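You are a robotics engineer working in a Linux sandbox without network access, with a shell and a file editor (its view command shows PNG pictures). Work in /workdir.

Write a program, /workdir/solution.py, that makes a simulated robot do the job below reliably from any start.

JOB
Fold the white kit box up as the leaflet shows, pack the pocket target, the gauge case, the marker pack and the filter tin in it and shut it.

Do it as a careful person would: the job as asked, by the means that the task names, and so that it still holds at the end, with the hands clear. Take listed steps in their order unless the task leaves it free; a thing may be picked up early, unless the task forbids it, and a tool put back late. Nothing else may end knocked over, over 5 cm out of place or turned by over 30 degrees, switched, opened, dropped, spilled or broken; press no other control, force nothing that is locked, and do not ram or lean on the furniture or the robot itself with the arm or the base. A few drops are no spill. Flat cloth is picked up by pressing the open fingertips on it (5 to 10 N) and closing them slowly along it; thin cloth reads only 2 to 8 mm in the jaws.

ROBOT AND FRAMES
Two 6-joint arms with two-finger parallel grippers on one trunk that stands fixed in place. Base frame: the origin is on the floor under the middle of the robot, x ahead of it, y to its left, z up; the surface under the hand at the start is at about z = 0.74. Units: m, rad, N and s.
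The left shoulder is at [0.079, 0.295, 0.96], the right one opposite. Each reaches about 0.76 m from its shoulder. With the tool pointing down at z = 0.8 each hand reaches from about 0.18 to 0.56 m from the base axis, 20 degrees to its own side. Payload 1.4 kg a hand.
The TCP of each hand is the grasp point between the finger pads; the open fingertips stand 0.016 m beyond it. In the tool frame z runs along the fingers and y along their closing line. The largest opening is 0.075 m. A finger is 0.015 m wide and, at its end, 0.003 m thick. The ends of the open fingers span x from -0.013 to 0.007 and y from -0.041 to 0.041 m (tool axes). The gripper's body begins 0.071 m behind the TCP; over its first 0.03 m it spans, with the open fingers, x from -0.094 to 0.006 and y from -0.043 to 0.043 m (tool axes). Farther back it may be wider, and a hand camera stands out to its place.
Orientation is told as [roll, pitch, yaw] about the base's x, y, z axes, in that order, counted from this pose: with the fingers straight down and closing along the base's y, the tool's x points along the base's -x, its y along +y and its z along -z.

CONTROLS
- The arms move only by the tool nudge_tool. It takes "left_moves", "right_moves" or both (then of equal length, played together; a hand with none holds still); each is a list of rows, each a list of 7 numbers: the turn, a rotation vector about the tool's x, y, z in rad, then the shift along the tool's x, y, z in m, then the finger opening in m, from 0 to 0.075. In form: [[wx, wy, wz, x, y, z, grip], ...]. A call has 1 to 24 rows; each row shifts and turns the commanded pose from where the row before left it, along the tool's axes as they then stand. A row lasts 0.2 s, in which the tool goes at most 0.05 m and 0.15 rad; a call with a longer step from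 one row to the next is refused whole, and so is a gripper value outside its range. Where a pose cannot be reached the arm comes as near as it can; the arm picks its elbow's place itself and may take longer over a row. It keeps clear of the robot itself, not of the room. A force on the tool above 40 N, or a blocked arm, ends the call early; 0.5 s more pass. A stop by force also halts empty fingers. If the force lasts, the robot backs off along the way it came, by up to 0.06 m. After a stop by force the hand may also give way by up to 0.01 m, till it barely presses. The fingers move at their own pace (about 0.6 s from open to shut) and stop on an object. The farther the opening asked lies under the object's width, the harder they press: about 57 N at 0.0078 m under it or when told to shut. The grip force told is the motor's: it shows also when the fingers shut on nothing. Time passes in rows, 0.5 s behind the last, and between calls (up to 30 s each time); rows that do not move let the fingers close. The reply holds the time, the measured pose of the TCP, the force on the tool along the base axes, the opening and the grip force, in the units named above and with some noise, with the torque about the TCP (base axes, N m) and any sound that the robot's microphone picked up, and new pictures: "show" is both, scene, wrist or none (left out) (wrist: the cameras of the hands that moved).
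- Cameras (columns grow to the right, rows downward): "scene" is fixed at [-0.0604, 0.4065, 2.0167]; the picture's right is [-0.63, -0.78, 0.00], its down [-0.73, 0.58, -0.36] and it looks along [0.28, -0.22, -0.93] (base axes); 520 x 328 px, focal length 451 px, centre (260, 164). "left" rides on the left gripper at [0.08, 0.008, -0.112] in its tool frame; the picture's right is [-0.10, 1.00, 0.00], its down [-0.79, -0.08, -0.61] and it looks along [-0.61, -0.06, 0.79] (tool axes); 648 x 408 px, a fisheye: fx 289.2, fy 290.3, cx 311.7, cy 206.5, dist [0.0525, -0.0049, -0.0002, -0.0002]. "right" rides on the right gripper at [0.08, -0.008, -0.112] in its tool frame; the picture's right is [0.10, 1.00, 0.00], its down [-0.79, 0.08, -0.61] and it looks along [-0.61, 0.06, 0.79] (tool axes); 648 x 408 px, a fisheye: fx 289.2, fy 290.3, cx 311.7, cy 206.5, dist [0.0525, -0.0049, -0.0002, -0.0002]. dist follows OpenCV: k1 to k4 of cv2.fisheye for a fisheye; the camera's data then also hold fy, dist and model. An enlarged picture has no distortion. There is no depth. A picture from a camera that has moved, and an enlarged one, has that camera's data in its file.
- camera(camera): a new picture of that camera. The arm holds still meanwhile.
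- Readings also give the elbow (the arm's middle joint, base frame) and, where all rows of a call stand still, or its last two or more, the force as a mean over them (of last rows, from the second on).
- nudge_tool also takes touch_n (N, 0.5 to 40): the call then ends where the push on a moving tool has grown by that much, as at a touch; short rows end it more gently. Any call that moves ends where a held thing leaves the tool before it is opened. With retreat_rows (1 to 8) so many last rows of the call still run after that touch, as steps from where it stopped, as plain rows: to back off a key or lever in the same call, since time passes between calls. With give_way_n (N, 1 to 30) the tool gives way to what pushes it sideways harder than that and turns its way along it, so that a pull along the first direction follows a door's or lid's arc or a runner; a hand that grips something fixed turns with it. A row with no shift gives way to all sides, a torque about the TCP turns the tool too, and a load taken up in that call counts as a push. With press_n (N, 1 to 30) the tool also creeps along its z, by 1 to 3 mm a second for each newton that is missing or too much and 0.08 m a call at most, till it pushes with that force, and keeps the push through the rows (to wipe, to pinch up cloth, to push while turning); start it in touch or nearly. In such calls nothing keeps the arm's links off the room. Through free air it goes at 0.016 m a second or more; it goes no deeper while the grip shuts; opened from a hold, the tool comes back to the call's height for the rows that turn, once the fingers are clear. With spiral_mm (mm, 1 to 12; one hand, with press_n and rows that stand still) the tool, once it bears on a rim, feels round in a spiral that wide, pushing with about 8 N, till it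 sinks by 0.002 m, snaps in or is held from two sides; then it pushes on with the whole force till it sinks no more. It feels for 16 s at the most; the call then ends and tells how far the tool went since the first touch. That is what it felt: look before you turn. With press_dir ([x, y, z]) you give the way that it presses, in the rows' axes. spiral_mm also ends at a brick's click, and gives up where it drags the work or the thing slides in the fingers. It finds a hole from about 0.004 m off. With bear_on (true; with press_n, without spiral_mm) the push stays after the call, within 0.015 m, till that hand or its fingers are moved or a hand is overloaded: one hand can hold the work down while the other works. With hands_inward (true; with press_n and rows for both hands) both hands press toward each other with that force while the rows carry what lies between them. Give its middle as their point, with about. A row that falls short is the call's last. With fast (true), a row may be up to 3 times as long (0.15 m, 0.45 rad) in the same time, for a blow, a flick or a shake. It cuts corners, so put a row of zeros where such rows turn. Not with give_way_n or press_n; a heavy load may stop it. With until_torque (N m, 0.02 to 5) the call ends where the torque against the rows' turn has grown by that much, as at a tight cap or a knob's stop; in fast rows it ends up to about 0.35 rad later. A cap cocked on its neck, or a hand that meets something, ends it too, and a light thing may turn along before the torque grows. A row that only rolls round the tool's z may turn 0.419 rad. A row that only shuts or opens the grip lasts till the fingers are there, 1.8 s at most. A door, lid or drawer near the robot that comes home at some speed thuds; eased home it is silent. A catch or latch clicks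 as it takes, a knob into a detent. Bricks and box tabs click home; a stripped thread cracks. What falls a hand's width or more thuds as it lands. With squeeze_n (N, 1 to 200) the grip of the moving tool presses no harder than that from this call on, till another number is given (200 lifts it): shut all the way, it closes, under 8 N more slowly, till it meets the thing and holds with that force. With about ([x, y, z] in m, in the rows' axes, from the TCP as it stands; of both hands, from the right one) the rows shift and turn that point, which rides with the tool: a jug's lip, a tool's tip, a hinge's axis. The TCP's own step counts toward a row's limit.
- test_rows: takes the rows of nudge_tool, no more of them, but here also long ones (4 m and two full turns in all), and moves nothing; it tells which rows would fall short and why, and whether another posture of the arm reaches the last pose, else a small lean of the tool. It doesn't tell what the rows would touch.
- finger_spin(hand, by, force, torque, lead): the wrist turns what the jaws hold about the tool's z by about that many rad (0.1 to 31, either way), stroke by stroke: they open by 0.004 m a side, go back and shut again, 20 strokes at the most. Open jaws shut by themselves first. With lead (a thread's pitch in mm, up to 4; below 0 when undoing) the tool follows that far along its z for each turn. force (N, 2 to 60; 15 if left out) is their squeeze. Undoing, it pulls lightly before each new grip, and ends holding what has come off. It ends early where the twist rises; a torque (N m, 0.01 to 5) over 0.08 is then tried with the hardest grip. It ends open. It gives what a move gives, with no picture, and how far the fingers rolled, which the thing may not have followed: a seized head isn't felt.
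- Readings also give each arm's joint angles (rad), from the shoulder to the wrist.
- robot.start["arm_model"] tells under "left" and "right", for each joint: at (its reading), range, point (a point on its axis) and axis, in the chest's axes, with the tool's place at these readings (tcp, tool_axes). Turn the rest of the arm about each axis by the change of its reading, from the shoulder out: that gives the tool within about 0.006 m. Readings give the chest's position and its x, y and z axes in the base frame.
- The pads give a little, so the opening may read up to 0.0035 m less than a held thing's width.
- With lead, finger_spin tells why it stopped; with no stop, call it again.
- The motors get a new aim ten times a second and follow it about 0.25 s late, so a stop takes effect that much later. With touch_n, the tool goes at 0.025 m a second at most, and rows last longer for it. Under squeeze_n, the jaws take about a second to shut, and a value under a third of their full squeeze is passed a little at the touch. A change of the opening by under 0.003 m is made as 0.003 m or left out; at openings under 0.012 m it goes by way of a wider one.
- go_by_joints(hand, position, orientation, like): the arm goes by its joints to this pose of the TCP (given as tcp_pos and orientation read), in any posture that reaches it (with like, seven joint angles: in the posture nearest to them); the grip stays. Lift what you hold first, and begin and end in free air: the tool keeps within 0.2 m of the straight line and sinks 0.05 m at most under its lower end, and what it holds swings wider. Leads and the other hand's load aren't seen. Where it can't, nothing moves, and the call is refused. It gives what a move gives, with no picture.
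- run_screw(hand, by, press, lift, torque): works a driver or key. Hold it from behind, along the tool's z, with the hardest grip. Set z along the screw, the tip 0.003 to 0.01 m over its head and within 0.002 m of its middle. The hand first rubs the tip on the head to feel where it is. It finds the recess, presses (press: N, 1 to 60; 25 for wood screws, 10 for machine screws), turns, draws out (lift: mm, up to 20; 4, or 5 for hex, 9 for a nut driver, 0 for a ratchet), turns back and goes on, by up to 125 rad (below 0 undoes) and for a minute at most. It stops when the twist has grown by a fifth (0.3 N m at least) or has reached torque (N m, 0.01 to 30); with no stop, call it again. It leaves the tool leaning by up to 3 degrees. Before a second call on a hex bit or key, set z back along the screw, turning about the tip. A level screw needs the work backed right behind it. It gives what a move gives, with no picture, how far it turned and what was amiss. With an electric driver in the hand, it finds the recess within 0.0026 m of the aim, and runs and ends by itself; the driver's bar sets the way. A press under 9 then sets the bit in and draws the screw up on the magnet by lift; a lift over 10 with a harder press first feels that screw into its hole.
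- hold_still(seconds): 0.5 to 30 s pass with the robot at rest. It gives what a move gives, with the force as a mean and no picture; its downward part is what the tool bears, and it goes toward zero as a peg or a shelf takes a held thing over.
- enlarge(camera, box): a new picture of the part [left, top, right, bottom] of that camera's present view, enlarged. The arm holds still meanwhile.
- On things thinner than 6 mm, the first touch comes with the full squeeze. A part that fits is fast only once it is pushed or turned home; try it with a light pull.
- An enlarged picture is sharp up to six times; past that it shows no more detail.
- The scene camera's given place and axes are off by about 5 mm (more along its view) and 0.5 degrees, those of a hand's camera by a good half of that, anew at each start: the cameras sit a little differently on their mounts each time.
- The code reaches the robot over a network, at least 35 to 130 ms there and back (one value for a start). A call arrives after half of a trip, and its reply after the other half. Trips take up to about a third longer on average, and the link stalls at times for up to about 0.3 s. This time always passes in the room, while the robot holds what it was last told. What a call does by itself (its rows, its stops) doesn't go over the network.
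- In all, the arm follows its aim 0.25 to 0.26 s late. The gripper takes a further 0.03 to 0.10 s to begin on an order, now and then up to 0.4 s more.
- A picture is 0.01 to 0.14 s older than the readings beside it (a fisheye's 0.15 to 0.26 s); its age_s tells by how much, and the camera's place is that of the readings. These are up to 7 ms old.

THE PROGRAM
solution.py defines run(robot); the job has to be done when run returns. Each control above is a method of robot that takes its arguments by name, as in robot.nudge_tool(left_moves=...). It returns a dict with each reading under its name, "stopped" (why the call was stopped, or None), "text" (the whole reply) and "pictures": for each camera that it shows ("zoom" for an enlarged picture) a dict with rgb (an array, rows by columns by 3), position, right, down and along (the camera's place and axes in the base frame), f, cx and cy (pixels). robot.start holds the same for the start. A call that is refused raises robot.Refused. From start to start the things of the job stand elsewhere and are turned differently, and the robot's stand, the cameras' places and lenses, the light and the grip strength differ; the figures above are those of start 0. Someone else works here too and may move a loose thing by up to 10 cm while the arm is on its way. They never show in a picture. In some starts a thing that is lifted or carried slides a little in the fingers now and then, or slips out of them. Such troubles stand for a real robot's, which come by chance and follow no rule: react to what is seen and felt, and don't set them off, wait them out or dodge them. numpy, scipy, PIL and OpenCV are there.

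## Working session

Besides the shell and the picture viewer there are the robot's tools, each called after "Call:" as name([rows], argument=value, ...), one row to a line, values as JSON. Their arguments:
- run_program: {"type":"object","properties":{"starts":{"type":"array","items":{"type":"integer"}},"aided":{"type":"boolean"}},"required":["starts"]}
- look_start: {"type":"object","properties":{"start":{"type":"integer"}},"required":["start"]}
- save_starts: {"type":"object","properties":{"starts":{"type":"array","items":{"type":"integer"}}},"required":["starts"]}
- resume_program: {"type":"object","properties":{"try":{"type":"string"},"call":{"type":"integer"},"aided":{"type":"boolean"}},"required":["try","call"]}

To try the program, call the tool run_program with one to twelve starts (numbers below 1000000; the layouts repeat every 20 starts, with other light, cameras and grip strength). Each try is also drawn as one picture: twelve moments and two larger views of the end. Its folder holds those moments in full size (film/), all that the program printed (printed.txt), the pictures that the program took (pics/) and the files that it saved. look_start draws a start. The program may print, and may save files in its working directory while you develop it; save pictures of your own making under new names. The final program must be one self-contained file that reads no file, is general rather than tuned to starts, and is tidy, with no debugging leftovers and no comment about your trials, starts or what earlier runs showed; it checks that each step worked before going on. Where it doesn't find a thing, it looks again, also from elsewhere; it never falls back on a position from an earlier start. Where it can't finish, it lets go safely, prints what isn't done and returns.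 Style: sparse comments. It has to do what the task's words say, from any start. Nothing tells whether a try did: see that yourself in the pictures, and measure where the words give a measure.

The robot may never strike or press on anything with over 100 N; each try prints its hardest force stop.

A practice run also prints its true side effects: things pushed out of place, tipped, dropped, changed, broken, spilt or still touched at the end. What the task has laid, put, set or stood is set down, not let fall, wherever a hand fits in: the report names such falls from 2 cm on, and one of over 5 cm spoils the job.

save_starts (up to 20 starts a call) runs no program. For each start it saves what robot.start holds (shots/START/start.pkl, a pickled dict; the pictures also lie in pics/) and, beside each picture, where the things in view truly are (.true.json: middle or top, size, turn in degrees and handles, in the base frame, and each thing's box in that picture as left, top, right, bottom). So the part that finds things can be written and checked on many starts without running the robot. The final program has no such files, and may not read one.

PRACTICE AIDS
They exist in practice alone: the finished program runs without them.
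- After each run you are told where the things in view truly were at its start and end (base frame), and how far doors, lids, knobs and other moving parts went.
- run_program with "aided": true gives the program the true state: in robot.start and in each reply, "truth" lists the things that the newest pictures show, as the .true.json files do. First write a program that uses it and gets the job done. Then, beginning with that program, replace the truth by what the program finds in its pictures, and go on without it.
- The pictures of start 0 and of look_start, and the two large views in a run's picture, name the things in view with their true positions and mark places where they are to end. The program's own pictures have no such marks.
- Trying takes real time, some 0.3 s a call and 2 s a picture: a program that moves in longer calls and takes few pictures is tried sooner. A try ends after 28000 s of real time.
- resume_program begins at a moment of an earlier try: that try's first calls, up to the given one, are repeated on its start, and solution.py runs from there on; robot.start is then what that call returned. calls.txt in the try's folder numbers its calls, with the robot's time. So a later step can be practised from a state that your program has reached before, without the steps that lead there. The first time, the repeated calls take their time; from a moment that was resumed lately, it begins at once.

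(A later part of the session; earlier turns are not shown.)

```bash
cd /workdir/src; cat e_job.py
```

```text
# ---------------------------------------------------------------- the job

LEFT, NEAR = np.array([0.0, 1, 0]), np.array([-1.0, 0, 0])


class Job(Folder):

    def __init__(self, robot):
        super().__init__(robot)
        self.goods, self.taken_from, self.set_down, self.awkward, self.work = {}, None, None, [], None
        self.looked, self.seen, self.too_flat, self.seatings = None, [], 12, 0

    def repeat(self, what, times, step, *arguments):
        """Call a step, which looks and acts, until it finds its work done."""
        self.setbacks = 0
        for k in range(1, times + 1):
            try:
                if step(*arguments):
                    return
            except Fault as fault:
                self.setbacks += 1
                self.recover(fault)
            if k % 9 == 0:  # no headway here, so work elsewhere
                self.setbacks += 1
                self.work = self.spot(self.work[0] + (0.02 if self.work[0] < 0.405 else -0.02), *self.work[1:])
        raise Unfinished(what)

    def recover(self, fault):
        """Set down what is carried, let go and lift the hands; work farther out if the arm was cramped."""
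        if 'right hand out of reach' in str(fault):
            self.awkward.append(self.right.aim()[1])
        elif "robot's body" in str(fault) and self.work is not None:
            self.work = self.spot(self.work[0] + 0.02, *self.work[1:])
        if self.taken_from and self.right.opening > 0.03:
            with suppress(Fault):
                p, R = self.taken_from
                above = [(np.r_[at[:2], TABLE + 0.08], axes) for at, axes in (self.right.aim(), (p, R))]
                self.line(self.right, above + [(p, R)], rest=1)
        self.taken_from = None
        for _ in range(4):
            with suppress(Fault):
                self.release(self.left)
                if self.right.tip()[0][2] < TABLE + 0.1:
                    self.park(self.left)
                    self.release(self.right)
                return

    def release(self, arm):
        height = arm.tip()[0][2] - TABLE
        if arm.opening > max(arm.grip, 0.001) and arm.squeeze > 5 or height < 0.1 and not arm.push.any():
            self.set_grip(arm, min(OPEN, arm.opening + 0.02), loose=True, squeeze_n=200)
        self.rise(arm, max(0.11, height + 0.03 * (height < 0.25)))

    def parking(self, arm):
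        p = np.array([0.28, -0.25, 0.93] if arm is self.right else [0.3, 0.52, 1.0])
        return p, arm.upright(p)

    def park(self, arm):
        if arm.tip()[0][2] < TABLE + 0.09 or arm.push.any():
            self.rise(arm)
        self.swing(arm, *self.parking(arm))
        return True

    def make_room(self, arm, p):
        other = self.right if arm is self.left else self.left
        if norm((other.tip()[0] - p)[:2]) < 0.24:
            self.park(other)

    def hold_flap(self):
        """Keep the card down with the right hand at the lid's end."""
        if not self.right.push.any():
            p = self.box.at(0, 316, 3)
            self.make_room(self.right, p)
            self.press(self.right, p, self.right.upright(p, 25), 9)

    def hold_base(self, X):
        """Keep the box down with the right hand, leaning away from the lid and the other arm."""
        self.press(self.right, self.box.at(X, -3), self.leaning(-42, 10), 10)

    # -- looking

    def view(self, arm, tip=None, R=None, grip=OPEN):
        if tip is not None:
            self.swing(arm, tip, R, grip=grip, rest=1, show='wrist')
        state = arm.state()
        view = View(self.reply['pictures'][arm.name], *arm.camera(state, arm.errors))
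        view.arm, view.state = arm, state
        return view

    def views(self, arm, X, Y, height):
        """Three views of a point of the box, with the hand turned three ways."""
        height = max(height, self.box.rim()[0][:, 2].max() - TABLE + 0.05)
        views, target = [], self.box.at(X, Y)
        self.make_room(arm, target)
        for spin in (0, 75, -75):
            tools = (arm.facing(target, lean, spin) for lean in range(5, 51, 5))
            if pose := next(filter(arm.reaches, ((target + R[:, 2] * height / R[2, 2], R) for R in tools)), None):
                views.append(self.view(arm, *pose))
        return views or [self.view(arm, *self.parking(arm))]

    def estimate(self, views, groups, reach, turn, share):
        fit = measure(views, self.box, groups, reach, turn)
        return fit.box if fit.share > share else None

    def look(self, arm, X, Y, *groups):
        """Measure the box and these creases, from higher up and more widely where it is not found."""
        if self.looked == (self.reply['time_s'], arm.name, X, Y):
            return self.box
        for aim, height, *search in (((X, Y), 0.15, 0.06, 12, 0.6), ((0, Y / 2), 0.2, 0.2, 45, 0.5),
                                     ((0, 0), 0.26, 0.5, 180, 0.35)):
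            self.seen = self.views(arm, *aim, height)
            if box := self.estimate(self.seen, groups, *search):
                self.box, self.looked = box, (self.reply['time_s'], arm.name, X, Y)
                return box
        raise Unfinished('the box is not to be seen')

    def learn(self, view, shots, spans):
        """Add a view of the flat blank to an arm's calibration."""
        arm, box = view.arm, self.box
        fit = Fit([view], box, spans, 1e-5, {}, (0.02, 0.06))
        if fit.share < 0.7:
            return False
        Q = np.kron(np.eye(2), box.R)
        covariance = Q.T @ fit.covariance[3:, 3:] @ Q + np.diag(np.repeat([0.0005, 0.0015], 3) ** 2)
        shots.append((view.state, (view.eye - box.at(0, 0)) @ box.R, box.R.T @ view.axes,
                      np.linalg.inv(np.linalg.cholesky(covariance))))
        self.box = box.moved(calibrate(arm, shots, box.pose, fixed=arm is self.right))
        return True

    def find(self, arm, places, seen):
        """Look down from these places till the flat blank shows; gives the arm's first calibration shots."""
        shots, known = [], self.box
        for x, y in places:
            p = np.array([x, y, 0.96])
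            view = self.view(arm, p, arm.upright(p))
            seen.append(view)
            self.box = locate([view], known, [], *((1, 180) if arm is self.left else (0.12, 15)))
            fit = Fit([view], self.box, (25, 15, 8, 4), 1e-5, {}, (0.02, 0.06))
            if fit.hit.sum() > 150 and fit.share > 0.8:
                if arm is self.right:
                    Q = known.R @ self.box.R.T
                    view.eye, view.axes = known.at(0, 0) + Q @ (view.eye - self.box.at(0, 0)), Q @ view.axes
                    self.box = known
                if self.learn(view, shots, (4, 3)):
                    return shots
        raise Unfinished('the flat box is not to be seen')

    def calibrate(self, arm, shots, seen, centre):
        for k, (dx, dy, z, lean, sway, spin) in enumerate((
                (0, 0.03, 0.13, 0, 0, 0), (-0.06, 0.06, 0.06, 0, 0, -80), (0.06, 0.02, 0.06, 20, 0, -70),
                (-0.06, 0.1, 0.07, 0, 20, 80), (0.04, 0.11, 0.06, 15, -20, 70), (0, -0.06, 0.07, 30, 0, 0),
                (0.04, 0.12, 0.06, 10, 15, 0))):
            p = np.array([centre[0] + dx, centre[1] + dy, TABLE + z])
            R = arm.facing(p, lean, spin, sway)
            if arm.reaches((p, R)):
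                seen.append(self.view(arm, p, R, OPEN * (k % 2 == 0)))
                self.learn(seen[-1], shots, (40, 25, 15, 8, 4, 3) if len(shots) < 3 else (15, 8, 4, 3))
        if len(shots) < 5:
            raise Unfinished('the flat box is not seen well enough')
        self.rise(arm, 0.15)

    def get_bearings(self):
        """Find the blank, calibrate both arms on it and map the free part of the mat."""
        left, right, seen = self.left, self.right, []
        self.park(right)
        shots = self.find(left, ((0.34, 0.2), (0.42, 0.25), (0.3, 0.35), (0.38, 0.05)), seen)
        x, y = self.box.pose[:2]
        self.calibrate(left, shots, seen, (np.clip(x, 0.36, 0.44), np.clip(y, 0.16, 0.3)))
        for p in np.array([(0.42, 0.3, 0.95), (0.4, 0.5, 0.96), (0.26, 0.48, 0.97)]):
            seen.append(self.view(left, p, left.upright(p, 10 * (p[0] > 0.3))))
        shots = self.find(right, ((0.36, -0.1), (0.42, 0), (0.3, -0.2)), seen)
        self.calibrate(right, shots, seen, (0.35, np.clip(y - 0.25, -0.08, -0.03)))
        seen.append(self.view(right, *self.parking(right)))
        self.map_table(seen)
        self.spy(seen[-1:], None)
        return True

    def survey(self):
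        self.repeat('the table is not surveyed', 4, self.get_bearings)

    def map_table(self, views):
        free = self.box.cuts(self.box.at(0, 0, 5000), GROUND.reshape(-1, 3)).reshape(GROUND.shape[:2])
        mat = np.zeros_like(free)
        for view in views:
            view.eye, view.axes = view.arm.camera(view.state, view.arm.errors)
            mat |= view.shows(narrow(view.mat, 3), GROUND) & (np.linalg.norm(GROUND - view.eye, axis=-1) < 0.55)
        x, y = GROUND[:, 0, 0], GROUND[0, :, 1]
        self.table_edge = np.percentile(x[mat[:, (y > 0.3) & (y < 0.6)].argmax(0)], 20)
        free = narrow(widen(free | mat, 5), 5) | (x < self.table_edge + 0.02)[:, None]
        self.room = (distance_transform_edt(free) - distance_transform_edt(~free)) * CELL

    def crowding(self, box):
        """By how much the card comes too near to other things, or its base to the table's edge."""
        return max(0, 0.015 - self.room_at(box.rim()[0][::4]).min()) + max(0, self.table_edge + 0.1 - box.pose[0])

    def spot(self, x, y, yaw):
        """The free place for the box nearest to this pose."""
        def cost(pose):
            return 2 * abs(pose[0] - x) + pose[1] + 20 * self.crowding(self.box.moved(pose))
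        poses = product(np.arange(0.38, 0.435, 0.01), y + np.arange(0, 0.075, 0.01), [yaw])
        return np.array(min(poses, key=cost))

    # -- sides and ears

    def grip_on(self, name):
        """Where on a side's edge the hand works best, its camera's side, and how far it can lever there."""
        best, s, flat = (None, None, 0), 1 if name == 'sideR' else -1, self.box.bent(**{name: 0})
        for Y in (-10, -55, 35):
            for side in (self.box.way(0, -1), self.box.way(0, 1)):
                edge = (s * 139, Y)
                pose, first, last = self.lever_poses(flat, name, edge, side)
                ready = all(map(self.left.reaches, (pose(first, 0.006, 26, 6), pose(first, 0.006, 12, 1),
                                                    pose(first, above=0.07))))
                on_table = self.box.at(s * 80, Y)[0] > self.table_edge + 0.01
                if ready and on_table and min(last, 39) > best[2]:
                    best = edge, side, min(last, 39)
        return best

    def bring_near(self):
        """Push a far blank toward the robot by its far edge."""
        arm, box = self.left, self.look(self.left, 0, 0)
        if max(self.grip_on(name)[2] for name in ('sideL', 'sideR')) >= 33:
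            return True
        R = tool(box.way(-sin(30), 0, -cos(30)), box.way(1, 0))
        p, way = box.at(-150, 60, 2), box.way(1, 0)
        self.swing(arm, p + (UP + way * 0.6) * 0.07, R, grip=OPEN)
        self.line(arm, [(p + UP * 0.004, R), (p, R, OPEN, -UP * 3)], step=0.015, rest=1)
        far = np.clip(box.pose[0] - 0.43, 0.03, 0.12)
        self.line(arm, [(p + way * far, R, OPEN, way * 2 - UP * 3)], step=0.008, rest=1)
        self.line(arm, [(p + way * (far - 0.005) + UP * 0.005, R)])
        self.box = box.moved(box.pose + way * (far - 0.008))
        self.rise(arm)

    def placed(self, distance, degrees):
        off = self.box.pose - self.work
        return norm(off[:2]) < distance and abs(wrap(off[2])) < degrees

    def astray(self):
        """Whether the box has wandered too far; after a setback a little is too far."""
        return not (self.placed(0.015, 5) if self.setbacks else self.placed(0.04, 10))

    def place(self, wall):
        self.look(self.left, 0, 0, wall)
        return self.placed(0.015, 5) or self.fetch(wall)

    def fetch(self, wall='sideR'):
        """Carry the box to its working place by a standing side."""
        arm, box = self.left, self.look(self.left, 0, 0, wall)
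        if self.right.push.any():
            self.park(self.right)
        c = box.crease(wall, (139 if wall == 'sideR' else -139, 45))
        p, R = c.point + c.way(box[wall]) * 0.0265, tool(-UP, box.way(0, 1))
        if not (arm.reaches((p, R)) and arm.reaches((p + UP * 0.06, R))):
            R = tool(-UP, box.way(0, -1))
        path = [(*pose, 0.005) for pose in (box.pose, *self.turn_path(), self.work)]
        self.swing(arm, p + UP * 0.06, R, grip=0.04)
        self.line(arm, [(p, R)], rest=1)
        self.set_grip(arm, 0, rest=3, squeeze_n=200)
        self.carry(path + [(*self.work, 0)])
        self.let_go(arm)

    def pinch(self, name, edge, side):
        """Take a panel in the fingers, or first lever it up where it lies too flat for that."""
        if self.box[name] < self.too_flat:
            self.too_flat = 12
            return self.lever(name, edge, side)
        r = self.take(name, edge, side)
        self.too_flat = 12 if r else 22
        return r

    def side(self, name):
        box = self.look(self.left, 0, 0, name, 'fear' + name[-1], 'bear' + name[-1])
        placed = self.placed(0.06, 12)
        if box[name] > 85:
            return True
        edge, side, _ = self.grip_on(name)
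        other = 'sideL' if name == 'sideR' else 'sideR'
        if box[other] > 70 > box[name] and (edge is None or self.astray()):
            self.fetch(other)
            return False
        if edge is None:
            raise Unfinished('a side is out of reach')
        if box[name] > 72 and placed:
            self.crush(name, edge, NEAR, 156)
        elif r := self.pinch(name, edge, side):
            if not self.placed(0.015, 5):
                self.carry([(*self.work, 0)], self.left.push[3:] * 0.7)
                side = self.box.R @ box.R.T @ side
            self.flatten(name, edge, side, r, 20, 8)

    def sides(self):
        self.repeat('the flat box is out of reach', 4, self.bring_near)
        self.work = self.spot(0.39, 0.32, 180)
        ease = {name: self.grip_on(name)[2] - 60 * abs(norm((self.box.at(X, 0) - self.left.base)[:2]) - 0.39)
                for name, X in (('sideL', -139), ('sideR', 139))}
        for name in sorted(ease, key=ease.get, reverse=True):
            self.repeat('a side does not stand', 28, self.side, name)
            self.repeat('the box does not stay in place', 4, self.place, name)

    def ear(self, name):
        self.hold_flap()
        angle = self.look(self.left, 0, -40 if name[0] == 'f' else 20, 'side' + name[-1], name)[name]
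        if 83 < angle < 100:
            return True
        if self.astray():
            self.fetch()
        else:
            self.swing_ear(name, *((68, 1) if angle > 90 else (155, 8) if angle < 60 else (162, 8)))

    def ears(self):
< truncated lines 311-335 >
...epeat('the right hand is not clear', 3, self.park, self.right)

    # -- the lid

    def turn_path(self):
        """Poses that turn the box about its middle, with the lid passing the robot's side."""
        if abs(wrap(self.box.pose[2] - self.work[2])) < 45:
            return []
        yaws = np.linspace(self.box.pose[2] % 360, 0, 9)

        def poses(x, y):
            return [(x + 0.118 * sin(yaw) - 0.04 * sin(yaw), y - 0.118 * cos(yaw), yaw) for yaw in yaws]

        def cost(centre):
            crowding = max(self.crowding(self.box.moved(pose)) for pose in poses(*centre))
            return 2 * abs(centre[0] - 0.375) + centre[1] + 20 * crowding

        return poses(*min(product(np.arange(0.345, 0.43, 0.015), np.arange(0.36, 0.5, 0.03)), key=cost))

    def turn_round(self):
        self.work = self.spot(0.39, 0.07, 0)
        self.repeat('the box is not turned round', 4, self.place, 'sideR')

    def tuck(self, name, edge, side, least):
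        """Crease a wing or the flap of the lid till it rests beyond an angle."""
        angle = self.look(self.left, 0, 240, name)[name]
        if angle > least:
            return True
        if self.astray():
            self.fetch()
        elif angle > 70:
            self.crush(name, edge, NEAR, 162)
        elif r := self.pinch(name, edge, side):
            if name == 'flap':
                self.overfold(name, edge, side, r, 128)
            else:
                self.flatten(name, edge, side, r, 10)

    def lid_creases(self):
        for name, edge, side in (('wingR', (126.4, 240), -1), ('wingL', (-126.4, 230), 1)):
            self.repeat('a wing does not stand', 24, self.tuck, name, edge, self.box.way(0, side), 89.5)
        self.repeat('the flap does not stand', 24, self.tuck, 'flap', (0, 335.8), self.box.way(-1, 0), 55)

    def back(self):
        if self.look(self.left, 0, 110, 'back lid', 'flap')['back'] < 10 and not self.placed(0.015, 5):
            self.fetch()
            return False
        self.park(self.left)
        self.hold_base(0)
        self.lift_lid()
        self.park(self.left)
        self.rise(self.right)
        return self.look(self.right, 0, 0, 'back lid')['back'] > 28

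    def back_wall(self):
        self.repeat('the back wall is not up', 6, self.back)

    # -- packing

    def spy(self, views, name, among=GOODS):
        """Note the goods that these views show; gives the named one if it is there."""
        def best(find, what):
            return max((find(view, what) for view in views), key=lambda found: found[0])[1]

        seen = {other: best(find_good, other) for other in among}
        if name == 'pocket target' and not seen[name] and self.setbacks:
            seen[name] = best(find_face_down, self.box)
        self.goods.update({other: good for other, good in seen.items() if good})
        return seen.get(name)

    def seek(self, name):
        """Look for a good where it was last seen, then all over the right hand's part of the table."""
        arm, known = self.right, [self.goods[name].foot[:2]] if name in self.goods else []
        before_box = self.box.at(-20, -160)[:2]
        for xy in known + [before_box, (0.42, -0.22), (0.3, -0.15), (0.52, -0.15), (0.3, -0.38), (0.5, -0.38)]:
            p = np.r_[xy, TABLE + 0.15]
            if good := self.spy([self.view(arm, p, arm.upright(p, 10))], name):
                return good

    def topple(self, X):
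        """Draw the fingertips away from both faces of the front wall, so that a good that leans there lies down."""
        arm, box = self.right, self.box
        R = box.R @ DOWN
        for Y, away in ((-67, 32), (-100, -32)):
            self.swing(arm, box.at(X, Y, 100), R, grip=0)
            for Z in range(66, 29, -6):
                self.line(arm, [(box.at(X, Y, Z), R)], rest=1)
                if box.local(arm.tip()[0])[2] > Z + 3:
                    break
            self.line(arm, [(box.at(X, Y + k * away, Z), R) for k, Z in ((1, 30), (2, 30), (2, 90))], step=0.008)

    def packed(self, good):
        """Whether it lies on the base, clear of where the wings and the flap come down."""
        X, Y, Z = self.box.local(good.outline).T
        return np.abs(X).max() < 81 and -68 < Y.min() and Y.max() < 86 and Z[0] < 10

    def wall_gap(self, points, back=86.5):
        X, Y, _ = self.box.local(points).T
        return np.abs(np.max([np.abs(X) - 91.5, -81 - Y, Y - back], 0)).min() * MM - 0.003

    def gap(self, points, name=None):
        """How far these points are from the box's walls and from the goods but the named one."""
        return min([self.wall_gap(points)] + [good.gap(points) for good in self.goods.values() if good.name != name])

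    def finger_room(self, good, turn):
        """The good's width across this turn from its own yaw, and the free space beside it there."""
        R, width = good.R @ about(UP, turn), good.size[0 if turn % 180 == 90 else 1]
        # The fingers are thin at their ends, but thick at the height of the walls.
        points = np.array([good.foot + R @ [x, y * (width / 2 + out), 0]
                           for out in (0.004, 0.009, 0.014, 0.019) for x in (-0.012, 0, 0.012) for y in (-1, 1)])
        return width, min(self.gap(points[:6], good.name), self.wall_gap(points, 105)) + 0.004

    def free_place(self, name, turn):
        """The good laid in the box, as near to its own place as the others allow."""
        def laid(shift):
            return Good(name, self.box.at(*GOODS[name][1] + shift, 3), self.box.pose[2] - turn)

        def cost(shift):
            good = laid(shift)
            tight = max(0, 0.006 - self.gap(good.outline, name)) + max(0, 0.012 - self.finger_room(good, turn)[1]) / 6
            return norm(shift) * MM + 30 * tight + (not self.packed(good))

        shifts = np.mgrid[-96:97:8, -64:65:8].reshape(2, -1).T
        return laid(np.zeros(2) if cost(np.zeros(2)) == 0 else min(shifts, key=cost))

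    def plan_pick(self, good):
        """Fingertip poses at the good and at its place, the good's width and the opening to come with."""
        def merit(turn):
            width, room = self.finger_room(good, turn)
            return min(room, 0.012) - width / 4 + 0.002 * cos(good.yaw + turn - self.box.pose[2])

        for turn in sorted(range(0, 360, 30 if good.name == 'filter tin' else 90), key=merit, reverse=True):
            (width, room), place = self.finger_room(good, turn), self.free_place(good.name, turn)
            for spare, lean in product((0.03, 0.004), (0, 5, 10, 15, 20, 25, 30, 35, -5, -10)):
                Q = about(UP, turn) @ about(LEFT, -lean) @ DOWN
                poses = [(at.foot + UP * 0.0055, at.R @ Q) for at in (good, place)]
                if any(norm(rotvec(R @ failed.T)) < 0.2 for _, R in poses for failed in self.awkward):
                    continue
                if all(self.right.reaches((p + UP * up + self.right.outward(p) * out, R))
                       for p, R in poses for up in (0, 0.08) for out in (spare, -spare / 2)):
                    return *poses, width, min(OPEN, width + 2 * np.clip(room - 0.006, 0.003, 0.008))
        self.awkward = []
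        raise Fault(f'the {good.name} is too far off')

    def reach_for(self, good):
        """Come down over a good by steps; gives the plan if the good is still there at the last look."""
        arm, plan = self.right, self.plan_pick(good)
        for height in (0.065, 0.028):
            (p, R), _, _, grip = plan
            if height > 0.05:
                self.swing(arm, p + UP * 0.08, R, grip=grip)
            self.line(arm, [(p + UP * height, R, grip)], rest=1, show='wrist', squeeze_n=200)
            before, good = good, self.spy([self.view(arm)], good.name, [good.name])
            if not good and self.setbacks and height < 0.05:
                break
            if not good or norm(good.foot - before.foot) > 0.012:
                return None
            plan = self.plan_pick(good)
        return plan if norm(rotvec(plan[0][1] @ R.T)) < 0.3 else None

    def way_in(self, p, R, q, Q, half):
        """Waypoints that stay low, but pass the front wall with enough to spare for a slide in the fingers."""
        (X0, Y0, _), (X, Y, _) = self.box.local(p), self.box.local(q)
        way = [(-125 - half, 46), (-104 - half, 80), (half - 70, 80), (min(Y, half - 58), 46), (Y, 46)]
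        way = way[4 if abs(X0) < 91 and abs(Y0) < 83 else 0 if Y0 < way[0][0] else 2:]
        return [(self.box.at(X0, Y0, way[0][1]), R)] + [(self.box.at(X, Y, Z), Q) for Y, Z in way]

    def put(self, name):
        arm = self.right
        self.look(arm, -15, -45)
        if not self.placed(0.05, 15):
            self.fetch()
            return False
        good = self.spy(self.seen, name) or self.seek(name)
        if not good and self.setbacks > 3:
            raise Unfinished(f'the {name} is not to be seen')
        if not good:
            self.topple(GOODS[name][1][0])
            raise Fault(f'the {name} was not lying flat')
        if self.packed(good) and (self.set_down == name or self.setbacks > 4):  # what fell in is set down anew
            return True
        if not (plan := self.reach_for(good)):
            return self.rise(arm)
        (p, R), (q, Q), width, grip = plan
        self.line(arm, [(p + UP * 0.022, R, grip), (p, R)], step=0.008, rest=1)
        if arm.tip()[0][2] > p[2] + 0.009:
            raise Fault(f'the fingers do not get down to the {name}')
        self.set_grip(arm, 0, rest=5, squeeze_n=25)
        if arm.opening > width + 0.001:  # the tray's rim is pinched with it, so take it above the rim
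            p, q = (at + UP * 0.006 * (1 + norm(R[:2, 2])) for at in (p, q))
            self.set_grip(arm, arm.opening + 0.008, loose=True)
            self.line(arm, [(p, R)], step=0.004, rest=2)
            self.set_grip(arm, 0, rest=5)
        if not width - 0.006 < arm.opening < width + 0.001:
            self.awkward.append(R)
            raise Fault(f'the {name} is not in the fingers')
        self.taken_from = p, R
        self.line(arm, self.way_in(p, R, q, Q, width / 2 / MM), step=0.025)
        self.line(arm, [(q + UP * 0.012, Q), (q, Q)], step=0.015, rest=2)
        if norm(arm.tip()[0] - q) > 0.016:
            raise Fault(f'the {name} has come down on something')
        self.taken_from, self.set_down, self.goods[name] = None, name, Good(name, q - UP * 0.0055, 0)
        self.set_grip(arm, arm.opening + 0.012, loose=True)
        self.line(arm, [(q + UP * 0.075, Q)], squeeze_n=200)

    def pack(self):
        for name in GOODS:
            self.awkward = []
            self.repeat(f'the {name} is not in the box', 12, self.put, name)

    # -- shutting

    def leaning(self, toward_lid, toward_robot):
        R = tool(self.box.way(0, -sin(toward_lid), -cos(toward_lid)), self.box.way(-1, 0))
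        return about(R[:, 1] * np.sign(np.cross(R[:, 1], R[:, 2]) @ self.box.way(1, 0)), toward_robot) @ R

    def on_lid(self, deg, S=135, newtons=1.2, gap=0.0):
        """The left fingertip on the lid's outer face, S from its crease, with the lid at this slope."""
        back = min(deg, 90)
        off = 27 * np.tan(np.radians(max(0, 67 - deg))) + np.interp(deg, (100, 150), (5, 3)) + gap
        p, R = self.box.bent(back=back, lid=deg - back).on('lid', 0, 134.7 + S, -off)
        return p, self.leaning(np.interp(deg, (100, 160), (35, 25)), 25), 0, R[:, 2] * newtons

    def lower_lid(self):
        """Push the lid over with the left fingertip, while the right holds the base down as long as it has room."""
        left, right, box = self.left, self.right, self.box
        first = min(box['back'] + box['lid'], 155)
        finger = np.array([box.at(X, Y) for X, Y in ((-8, 0), (8, 0), (-11, -20), (17, -20))])
        lane = max(range(-30, 31, 2), key=lambda X: self.gap(finger + box.way(X, 0) * MM))
        if first < 100:
            self.hold_base(lane)
        else:
            self.park(right)
        p, R, *_ = self.on_lid(first, gap=25)
        self.swing(left, p + box.way(0, 0.02, 0.03), R, grip=0)
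        self.line(left, [self.on_lid(first, newtons=0, gap=15)], rest=1)
        if first < 100:
            self.line(left, [self.on_lid(deg) for deg in np.linspace(first, 120, 12)], rest=1)
            p, R = right.tip()[0], right.aim()[1]
            self.line(right, [(p, R, 0, -UP * 2), (box.at(lane, -30, 45), R), (box.at(0, -60, 70), R),
                              (box.at(0, -150, 85), R)])
        self.swing(right, box.at(0, -150, 86), self.leaning(-30, 15), grip=0)
        stages = (122, 135), (130, 130), (140, 120), (150, 110), (160, 110)
        self.line(left, [self.on_lid(deg, S, 160 / S) for deg, S in stages if deg > first], step=0.01, rest=1)

    def tuck_flap(self):
        """Push the flap in past the front wall with the right fingertip while the left lowers the lid."""
        left, right, box, R = self.left, self.right, self.box, self.leaning(-30, 15)
        self.line(right, [(box.at(0, -120, 86), R)], rest=1)
        lead, sink = np.zeros(3), 0.0
        for deg, down, Y, Z, inward, times in (
                (160, 1.5, -94, 82, 1, 1), (160, 2, -84, 78, 3, 1), (160, 2.5, -76, 75, 4.5, 1),
                (160, 2.5, -71, 74, 5, 5), (164, 2.5, -73, 63, 5, 3), (168, 2.5, -75, 53, 5, 3),
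                (173, 5, -78, 53, 4, 1)):
            p, Q, _, force = self.on_lid(deg, 110, down)
            for _ in range(times):
                on_lid = p + UP * sink, Q, 0, force - box.way(0, 0.35 * inward)
                on_flap = box.at(0, Y, Z) + lead, R, 0, box.way(0, inward)
                self.play({left: left.plan([on_lid], step=0.004, rest=1),
                           right: right.plan([on_flap], step=0.006, rest=1)})
                miss = box.at(0, Y, Z) - right.tip()[0]
                lead, sink = lead + miss * [0.8, 0.8, 0.6], sink + 0.6 * (p - left.tip()[0])[2]
                if norm(miss) < 0.003:
                    break
        self.line(right, [(box.at(0, -82, 58), R), (box.at(0, -125, 75), R)])
        for deg, down in ((177, 5), (180, 7)):
            self.line(left, [self.on_lid(deg, 110, down)], step=0.004, rest=2)

    def lid(self):
        box = self.look(self.right, 0, 0, 'back lid', 'flap')
        if box['back'] + box['lid'] > 172:
            return True
        if not self.placed(0.05, 15) and box['back'] < 60:
            self.fetch()
            return False
        self.lower_lid()
        self.tuck_flap()
        self.rise(self.left)
        self.park(self.left)

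    def shut(self):
        self.repeat('the lid is not shut', 8, self.lid)
        for arm in self.arms:
            self.repeat(f'the {arm.name} hand is not clear', 3, self.park, arm)

    STEPS = (survey, sides, ears, front_wall, turn_round, lid_creases, back_wall, pack, shut)


def run(robot):
    job = Job(robot)
    try:
        for step in job.STEPS:
            step(job)
    except (Fault, Unfinished) as trouble:
        job.recover(trouble)
        print('Not done:', trouble)
```

```bash
cd /workdir/src; sed -n 305,340p e_job.py; cat c_arm.py
```

```text
        if self.astray():
            self.fetch()
        else:
            self.swing_ear(name, *((68, 1) if angle > 90 else (155, 8) if angle < 60 else (162, 8)))

    def ears(self):
        for name in ('fearL', 'fearR', 'bearR', 'bearL'):
            self.repeat('an ear does not stay in', 10, self.ear, name)

    # -- the front wall

    def front(self):
        self.hold_flap()
        box, edge = self.look(self.left, 0, -80, 'front roll'), (15, -187.1)
        if box['front'] > 80 and (self.heard.count('click') > 1 or self.seatings > 2):
            self.box = box.bent(front=90, roll=180)
            return True
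        if box['front'] < 70:
            self.heard, self.seatings = '', 0
        if self.astray():
            self.fetch()
        elif box['front'] > 30:
            self.roll_in()
            self.seat_tabs()
            self.seatings += 1
        elif r := self.pinch('roll', edge, box.way(1, 0)):
            self.raise_front(edge[0], r)

    def front_wall(self):
        self.repeat('the tabs of the front wall are not in', 20, self.front)
        self.repeat('the right hand is not clear', 3, self.park, self.right)

    # -- the lid

    def turn_path(self):
        """Poses that turn the box about its middle, with the lid passing the robot's side."""
# ---------------------------------------------------------------- the arms

JOINTS = [0, 1, 3, 4, 5, 6]
TIP = np.array([0, 0, 0.0143])
OPEN = 0.075
STAND_FRONT = 0.184
STIFFNESS = np.array([80.0, 80, 80, 10, 10, 10])
LINK_MASS = np.array([1.4, 1.0, 0.45, 0.4, 0.65])
USUAL_LOAD = np.array([7.5, 4.5, 0.6, 0])
NO_PUSH = np.zeros(6)
# Spread of an arm's errors: joint zeros, sag, backlash, camera shift and turn, stand tilt and shift.
ERROR_SPREAD = np.r_[[0.05] * 6, 0.004, 0.006, 0.012, 0.02, 0.003, [0.003] * 3, [0.006] * 3,
                     0.012, 0.012, 0.015, 0.015, 0.008]


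def wrench(force, torque=(0, 0, 0)):
    return np.r_[force, torque]


def read_pose(reply, hand):
    R = Rotation.from_euler('xyz', reply[hand + '_orientation']).as_matrix() @ DOWN
    return np.array(reply[hand + '_tcp_pos'], float), R


class Chain:
    """An arm's nominal kinematics."""

    def __init__(self, start, hand):
        model = start['arm_model'][hand]
        C, origin = np.array(start['chest axes'], float).T, np.array(start['chest position'], float)
        self.zero = np.array(model['at'])[JOINTS]
        self.low, self.high = np.array(model['range'])[JOINTS].T
        self.points = np.array(model['point'])[JOINTS] @ C.T + origin
        self.axes = np.array([unit(a) for a in np.array(model['axis'])[JOINTS] @ C.T])
        self.p = C @ np.array(model['tcp']) + origin
        self.R = Rotation.from_matrix(C @ np.array(model['tool_axes']).T).as_matrix()
        self.generators = [(skew(a), skew(a) @ skew(a)) for a in self.axes]

    def forward(self, q):
        """The TCP's pose, and a point and the direction of each joint's axis."""
        R, t, points, axes = np.eye(3), np.zeros(3), [], []
        for point, axis, (K, KK), d in zip(self.points, self.axes, self.generators, q - self.zero):
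            points.append(R @ point + t)
            axes.append(R @ axis)
            Q = np.eye(3) + np.sin(d) * K + (1 - np.cos(d)) * KK
            t, R = t + R @ (point - Q @ point), R @ Q
        return R @ self.p + t, R @ self.R, np.array(points), np.array(axes)

    def inverse(self, p, R, q, beyond=0.0):
        for _ in range(40):
            at, axes_now, points, axes = self.forward(q)
            miss = np.r_[p - at, 0.2 * rotvec(R @ axes_now.T)]
            if miss @ miss < 1e-9:
                break
            J = np.vstack([np.cross(axes, at - points).T, 0.2 * axes.T])
            d = J.T @ np.linalg.solve(J @ J.T + 1e-4 * np.eye(6), miss)
            q = np.clip(q + d * min(1, 0.4 / np.abs(d).max()), self.low - beyond, self.high + beyond)
        return q, norm(miss)


class Arm:
    """One soft arm: its readings, its command, and a model of where its fingertips truly are."""

    def __init__(self, start, name):
        self.name, self.chain = name, Chain(start, name)
        self.base = self.chain.points[0]
        self.errors, self.droop = np.zeros(len(ERROR_SPREAD)), 0.0
        self.q, self.backlash = np.array(start[name + '_joint angles'])[JOINTS], 0.0
        self.read(start)
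        self.rebase()
        self.command, self.grip, self.adrift = read_pose(start, name), self.opening, False
        (p, R), (eye, axes) = self.command, camera_pose(start['pictures'][name])
        self.mount = R.T @ (eye - p), R.T @ axes

    def read(self, reply):
        if self.name + '_tcp_pos' in reply:
            guess = np.array(reply[self.name + '_joint angles'])[JOINTS]
            q = self.chain.inverse(*read_pose(reply, self.name), guess)[0]
            self.backlash = float(np.clip(self.backlash + (q[0] - self.q[0]) / 0.01, -1, 1))
            self.q, self.opening = q, reply[self.name + '_opening']
            self.squeeze = reply[self.name + '_grasp_force']

    def rebase(self):
        self.goal, self.asked, self.lead, self.push = self.q, self.q, np.zeros(6), NO_PUSH

    def load(self, q):
        """Gravity's torque on the second to fifth joint."""
        p, R, points, axes = self.chain.forward(q)
        centres = np.vstack([(points[1:5] + points[2:6]) / 2, p + R @ [-0.044, 0, -0.1]])
        moments = np.cumsum((centres * LINK_MASS[:, None])[::-1], 0)[::-1]
        moments -= np.cumsum(LINK_MASS[::-1])[::-1, None] * points[1:]
        return -9.81 * (axes[1:5, 0] * moments[:4, 1] - axes[1:5, 1] * moments[:4, 0])

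    def state(self, q=None):
        return (self.q, self.load(self.q), self.backlash) if q is None else (q, self.load(q), 0.0)

    def joint_errors(self, state, errors):
        _, load, backlash = state
        return errors[:6] + np.r_[errors[10] * backlash, errors[6:10] * (load - USUAL_LOAD), 0]

    def true_pose(self, state, errors):
        p, R = self.chain.forward(state[0] + self.joint_errors(state, errors))[:2]
        K = skew([errors[17], errors[18], 0])
        Q = np.eye(3) + K + K @ K / 2
        return self.base + Q @ (p - self.base) + errors[19:22], Q @ R

    def camera(self, state, errors):
        p, R = self.true_pose(state, errors)
        return p + R @ (self.mount[0] + errors[11:14]), R @ matrix(errors[14:17]) @ self.mount[1]

    def tip(self):
        """Where the middle of the fingertips is."""
        p, R = self.true_pose(self.state(), self.errors)
        return p + R @ TIP - UP * self.droop, R

    def aim(self):
        """Where it was last sent."""
        p, R = self.true_pose(self.state(self.goal), self.errors)
        return p + R @ TIP - UP * self.droop, R

    def solve(self, tip, R, q):
        """Joint readings near q at which the fingertips truly have this pose, and how far that falls short."""
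        Q = matrix([-self.errors[17], -self.errors[18], 0])
        p = self.base + Q @ (tip + UP * self.droop - R @ TIP - self.base - self.errors[19:22])
        offset = self.joint_errors(self.state(q), self.errors)
        true, miss = self.chain.inverse(p, Q @ R, q + offset, beyond=0.3)
        q = true - self.joint_errors(self.state(true - offset), self.errors)
        over = np.maximum(0, np.maximum(self.chain.low + 0.03 - q, q - self.chain.high + 0.03)).sum()
        return q, miss + 0.2 * (over + max(0, 0.42 - q[2]))

    def posture(self, tip, R):
        bearing = np.radians(self.bearing(tip))
        roll = np.radians(wrap(np.degrees(np.arctan2(-R[1, 0] - R[0, 1], R[1, 1] - R[0, 0]) - bearing)))
        roll = np.clip(roll if self.name == 'left' else -roll, -2, 2)
        return self.solve(tip, R, np.array([bearing * self.chain.axes[0, 2], 0.6, 1.7, 0.7, 1.57, roll]))

    def bearing(self, p):
        return np.degrees(np.arctan2(p[1] - self.base[1], p[0] - self.base[0]))

    def reaches(self, pose):
        """Whether the arm gets there, and its command stays clear of the robot's stand."""
        q, miss = self.posture(*pose[:2])
        p, R = self.chain.forward(q + self.give(q, np.r_[pose[3], NO_PUSH] if len(pose) > 3 else NO_PUSH))[:2]
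        body, camera = p + R @ TIP - R[:, 2] * 0.1, p + R @ self.mount[0]
        return (miss < 0.0005 and (body[0] - 0.043 * abs(R[0, 1]) > STAND_FRONT or body[2] > 0.95)
                and (camera[0] > STAND_FRONT + 0.01 or camera[2] > 0.878))

    def outward(self, p):
        return unit((p - self.base) * [1, 1, 0])

    def facing(self, p, lean=0.0, spin=0.0, sway=0.0):
        """Tool axes at p, leaning back toward this arm's own stand."""
        return (about(UP, self.bearing(p)) @ about([0, 1, 0], -lean) @ about([1, 0, 0], sway)
                @ about(UP, spin) @ DOWN)

    def upright(self, p, lean=0.0, spin=0.0):
        """The steepest such tool that reaches p with room to spare."""
        spare = p + 0.03 * (self.outward(p) + UP)
        for lean in np.arange(lean, 56, 5.0):
            if self.reaches((spare, self.facing(p, lean, spin))):
                return self.facing(p, lean, spin)
        raise Fault(f'the {self.name} hand cannot reach {np.round(p, 3)}')

    def plan(self, waypoints, step=0.02, turn=0.1, grip=None, rest=0):
        """Rows (joints, grip, push) along straight lines through waypoints (tip, axes[, grip[, push]])."""
        (p0, R0), g0, F0 = self.aim(), self.grip if grip is None else grip, self.push
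        q, rows = self.goal, []
        for p, R, *more in waypoints:
            g, F = more[0] if more else g0, np.r_[more[1], NO_PUSH][:6] if len(more) > 1 else NO_PUSH
            w = rotvec(R @ R0.T)
            n = int(max(norm(p - p0) / step, norm(w) / turn, norm((F - F0)[:3]) / 5) - 1e-6) + 1
            for f in np.arange(1, n + 1) / n:
                q, miss = self.solve(p0 + f * (p - p0), matrix(f * w) @ R0, q)
                if miss > 0.002:
                    raise Fault(f'the {self.name} hand cannot reach {np.round(p, 3)}')
                rows.append((q, g0 + f * (g - g0), F0 + f * (F - F0)))
            p0, R0, g0, F0 = p, R, g, F
        return rows + rows[-1:] * rest

    def friction(self, q):
        """How far each joint trails its command."""
        load = np.abs(self.load(q))
        return np.array([0.0039, 0.0031 + 0.00138 * load[0], 0.0031 + 0.00125 * load[1], 0.0105, 0.009, 0.0075])

    def give(self, q, push):
        """How far the joints yield to a push of the fingertips."""
        p, R, points, axes = self.chain.forward(q)
        give = (np.cross(axes, p + R @ TIP - points) @ push[:3] + axes @ push[3:6]) / STIFFNESS
        return give * min(1, 0.1 / max(norm(give @ np.cross(axes, p - points)), 1e-9))

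    def orders(self, rows):
        """What to ask of the joints so that they keep to the rows despite their friction and give."""
        orders, before, lead = [], self.goal, self.lead
        for q, grip, push in rows:
            lead, before = np.clip(lead + (q - before) / 0.0007, -1, 1), q
            asked = np.clip(q + lead * self.friction(q) + self.give(q, push),
                            self.chain.low + 0.005, self.chain.high - 0.005)
            orders.append((asked, q, lead, push, grip))
        return orders

    def moves(self, orders):
        """The rows of nudge_tool for these orders, and the commanded pose that they end in."""
        (p0, R0), moves = self.command, []
        for asked, *_, grip in orders:
            p, R = self.chain.forward(asked)[:2]
            w, d = rotvec(R0.T @ R), R0.T @ (p - p0)
            k = min(1, 0.148 / max(norm(w), 1e-9), 0.049 / max(norm(d), 1e-9))
            p0, R0 = p0 + R0 @ d * k, R0 @ matrix(w * k)
            moves.append([float(v) for v in (*w * k, *d * k, np.clip(grip, 0, OPEN))])
        return moves, (p0, R0)


def calibrate(arm, shots, pose, fixed):
    """Fit an arm's errors, and unless fixed the blank's pose, to camera poses seen on the flat blank."""
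    def misses(x):
        at = pose if fixed else x[-3:]
        R, origin = about(UP, at[2]), np.r_[at[:2], TABLE]
        out = [x[:-3], (x[-3:] - pose) * fixed]
        for state, eye, axes, weight in shots:
            p, Q = arm.camera(state, x[:-3] * ERROR_SPREAD)
            out.append(weight @ np.r_[R.T @ (p - origin) - eye, rotvec(R.T @ Q @ axes.T)])
        return np.concatenate(out)

    scale = np.r_[np.ones(len(ERROR_SPREAD)), 0.02, 0.02, 3]
    x = least_squares(misses, np.r_[arm.errors / ERROR_SPREAD, pose], x_scale=scale,
                      loss='soft_l1', f_scale=2, max_nfev=15).x
    arm.errors = x[:-3] * ERROR_SPREAD
    return x[-3:]


class Motion:
    """Moves the fingertips along planned lines."""

    def __init__(self, robot):
        self.robot, self.reply, self.heard = robot, robot.start, ''
        self.left, self.right = self.arms = Arm(robot.start, 'left'), Arm(robot.start, 'right')

    def call(self, control, **arguments):
        try:
            self.reply = getattr(self.robot, control)(**arguments)
        except self.robot.Refused as refusal:
            raise Fault(str(refusal))
        self.heard += str(self.reply.get('heard') or '')
        for arm in self.arms:
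            arm.read(self.reply)
        return self.reply

    def play(self, plans, loose=False, show=None, **options):
        """Run planned rows; with loose, go on where the fingers lose their hold."""
        n, i = max(map(len, plans.values())), 0
        orders = {arm: arm.orders(rows + rows[-1:] * (n - len(rows))) for arm, rows in plans.items()}
        while i < n:
            for arm in self.arms:
                if arm not in orders and arm.adrift and arm.push.any():  # a stop drops the other hand's push
                    orders[arm] = [(arm.asked, arm.goal, arm.lead, arm.push, arm.grip)] * n
            sent = {arm: arm.moves(orders[arm][i:i + 24]) for arm in orders}
            pictures = {'show': show} if show and i + 24 >= n else {}
            reply = self.call('nudge_tool', **{arm.name + '_moves': sent[arm][0] for arm in sent},
                              **options, **pictures)
            trouble = reply['stopped'] or next((t for t in reply['text'].split('\n') if 'out of reach' in t), None)
            for arm in sent:
                arm.command = sent[arm][1]
                arm.asked, arm.goal, arm.lead, arm.push, arm.grip = orders[arm][i:i + 24][-1]
            for arm in self.arms:
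                if reply['stopped'] or trouble and arm in plans:
                    arm.command, arm.adrift = read_pose(reply, arm.name), True
                if trouble and arm in plans:
                    arm.rebase()
            if not trouble:
                i += 24
            elif loose and 'left the tool' in trouble:
                row = re.search(r'row (\d+)', trouble)
                i += max(1, int(row[1]) - 1) if row else 24
            else:
                raise Fault(trouble)

    def line(self, arm, waypoints, step=0.02, turn=0.1, grip=None, rest=0, **options):
        self.play({arm: arm.plan(waypoints, step, turn, grip, rest)}, **options)

    def swing(self, arm, tip, R, grip=None, rest=0, **options):
        """Go by the joints through free air. Rows only add up, so work starts from an absolute command."""
        if arm.adrift or 'show' not in options:
            p, Q = arm.command
            self.call('go_by_joints', hand=arm.name, position=p.tolist(),
                      orientation=Rotation.from_matrix(Q @ DOWN).as_euler('xyz').tolist())
            arm.adrift = False
        q0, (q1, miss) = arm.goal, arm.posture(tip, R)
        if miss > 0.002:
            raise Fault(f'the {arm.name} hand cannot reach {np.round(tip, 3)}')
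        path = [arm.chain.forward(q0 + f * (q1 - q0)) for f in np.linspace(0, 1, 9)]
        n = 1 + int(8 * max(max(norm(a[0] - b[0]) / 0.04, norm(rotvec(a[1] @ b[1].T)) / 0.135)
                            for a, b in zip(path, path[1:])))
        rows = [(q0 + f * (q1 - q0), arm.grip if grip is None else grip, NO_PUSH) for f in np.arange(1, n + 1) / n]
        self.play({arm: rows + rows[-1:] * rest}, **options)

    def set_grip(self, arm, grip, rest=2, **options):
        self.line(arm, [(*arm.aim(), grip, arm.push)], grip=grip, rest=rest, **options)

    def rise(self, arm, height=0.11):
        """Ease off and draw back along the fingers."""
        p, R = arm.tip()[0], arm.aim()[1]
        if arm.push.any():
            self.line(arm, [(p, R, arm.grip, UP * min(0, arm.push[2]) / 2)], loose=True)
        top = p + UP * 0.012 - R[:, 2] / max(0.5, -R[2, 2]) * max(0, TABLE + height - p[2])
        ways = [(top - d * arm.outward(p), R) for d in (0, 0.03, -0.03, 0.06, 0.1)]
        self.line(arm, [(p + UP * 0.012, R), next(filter(arm.reaches, ways), ways[0])], step=0.03, loose=True)

    def press(self, arm, p, R, force):
        """Stand the shut fingertips on a point and keep pressing."""
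        self.swing(arm, p + UP * 0.09, R, grip=0)
        p = p + UP * 0.006 * norm(R[:2, 2])
        self.line(arm, [(p + UP * 0.004, R), (p, R, 0, -UP * 3), (p, R, 0, -UP * force)], step=0.015)

    def wait(self, seconds):
        self.call('hold_still', seconds=seconds)
```

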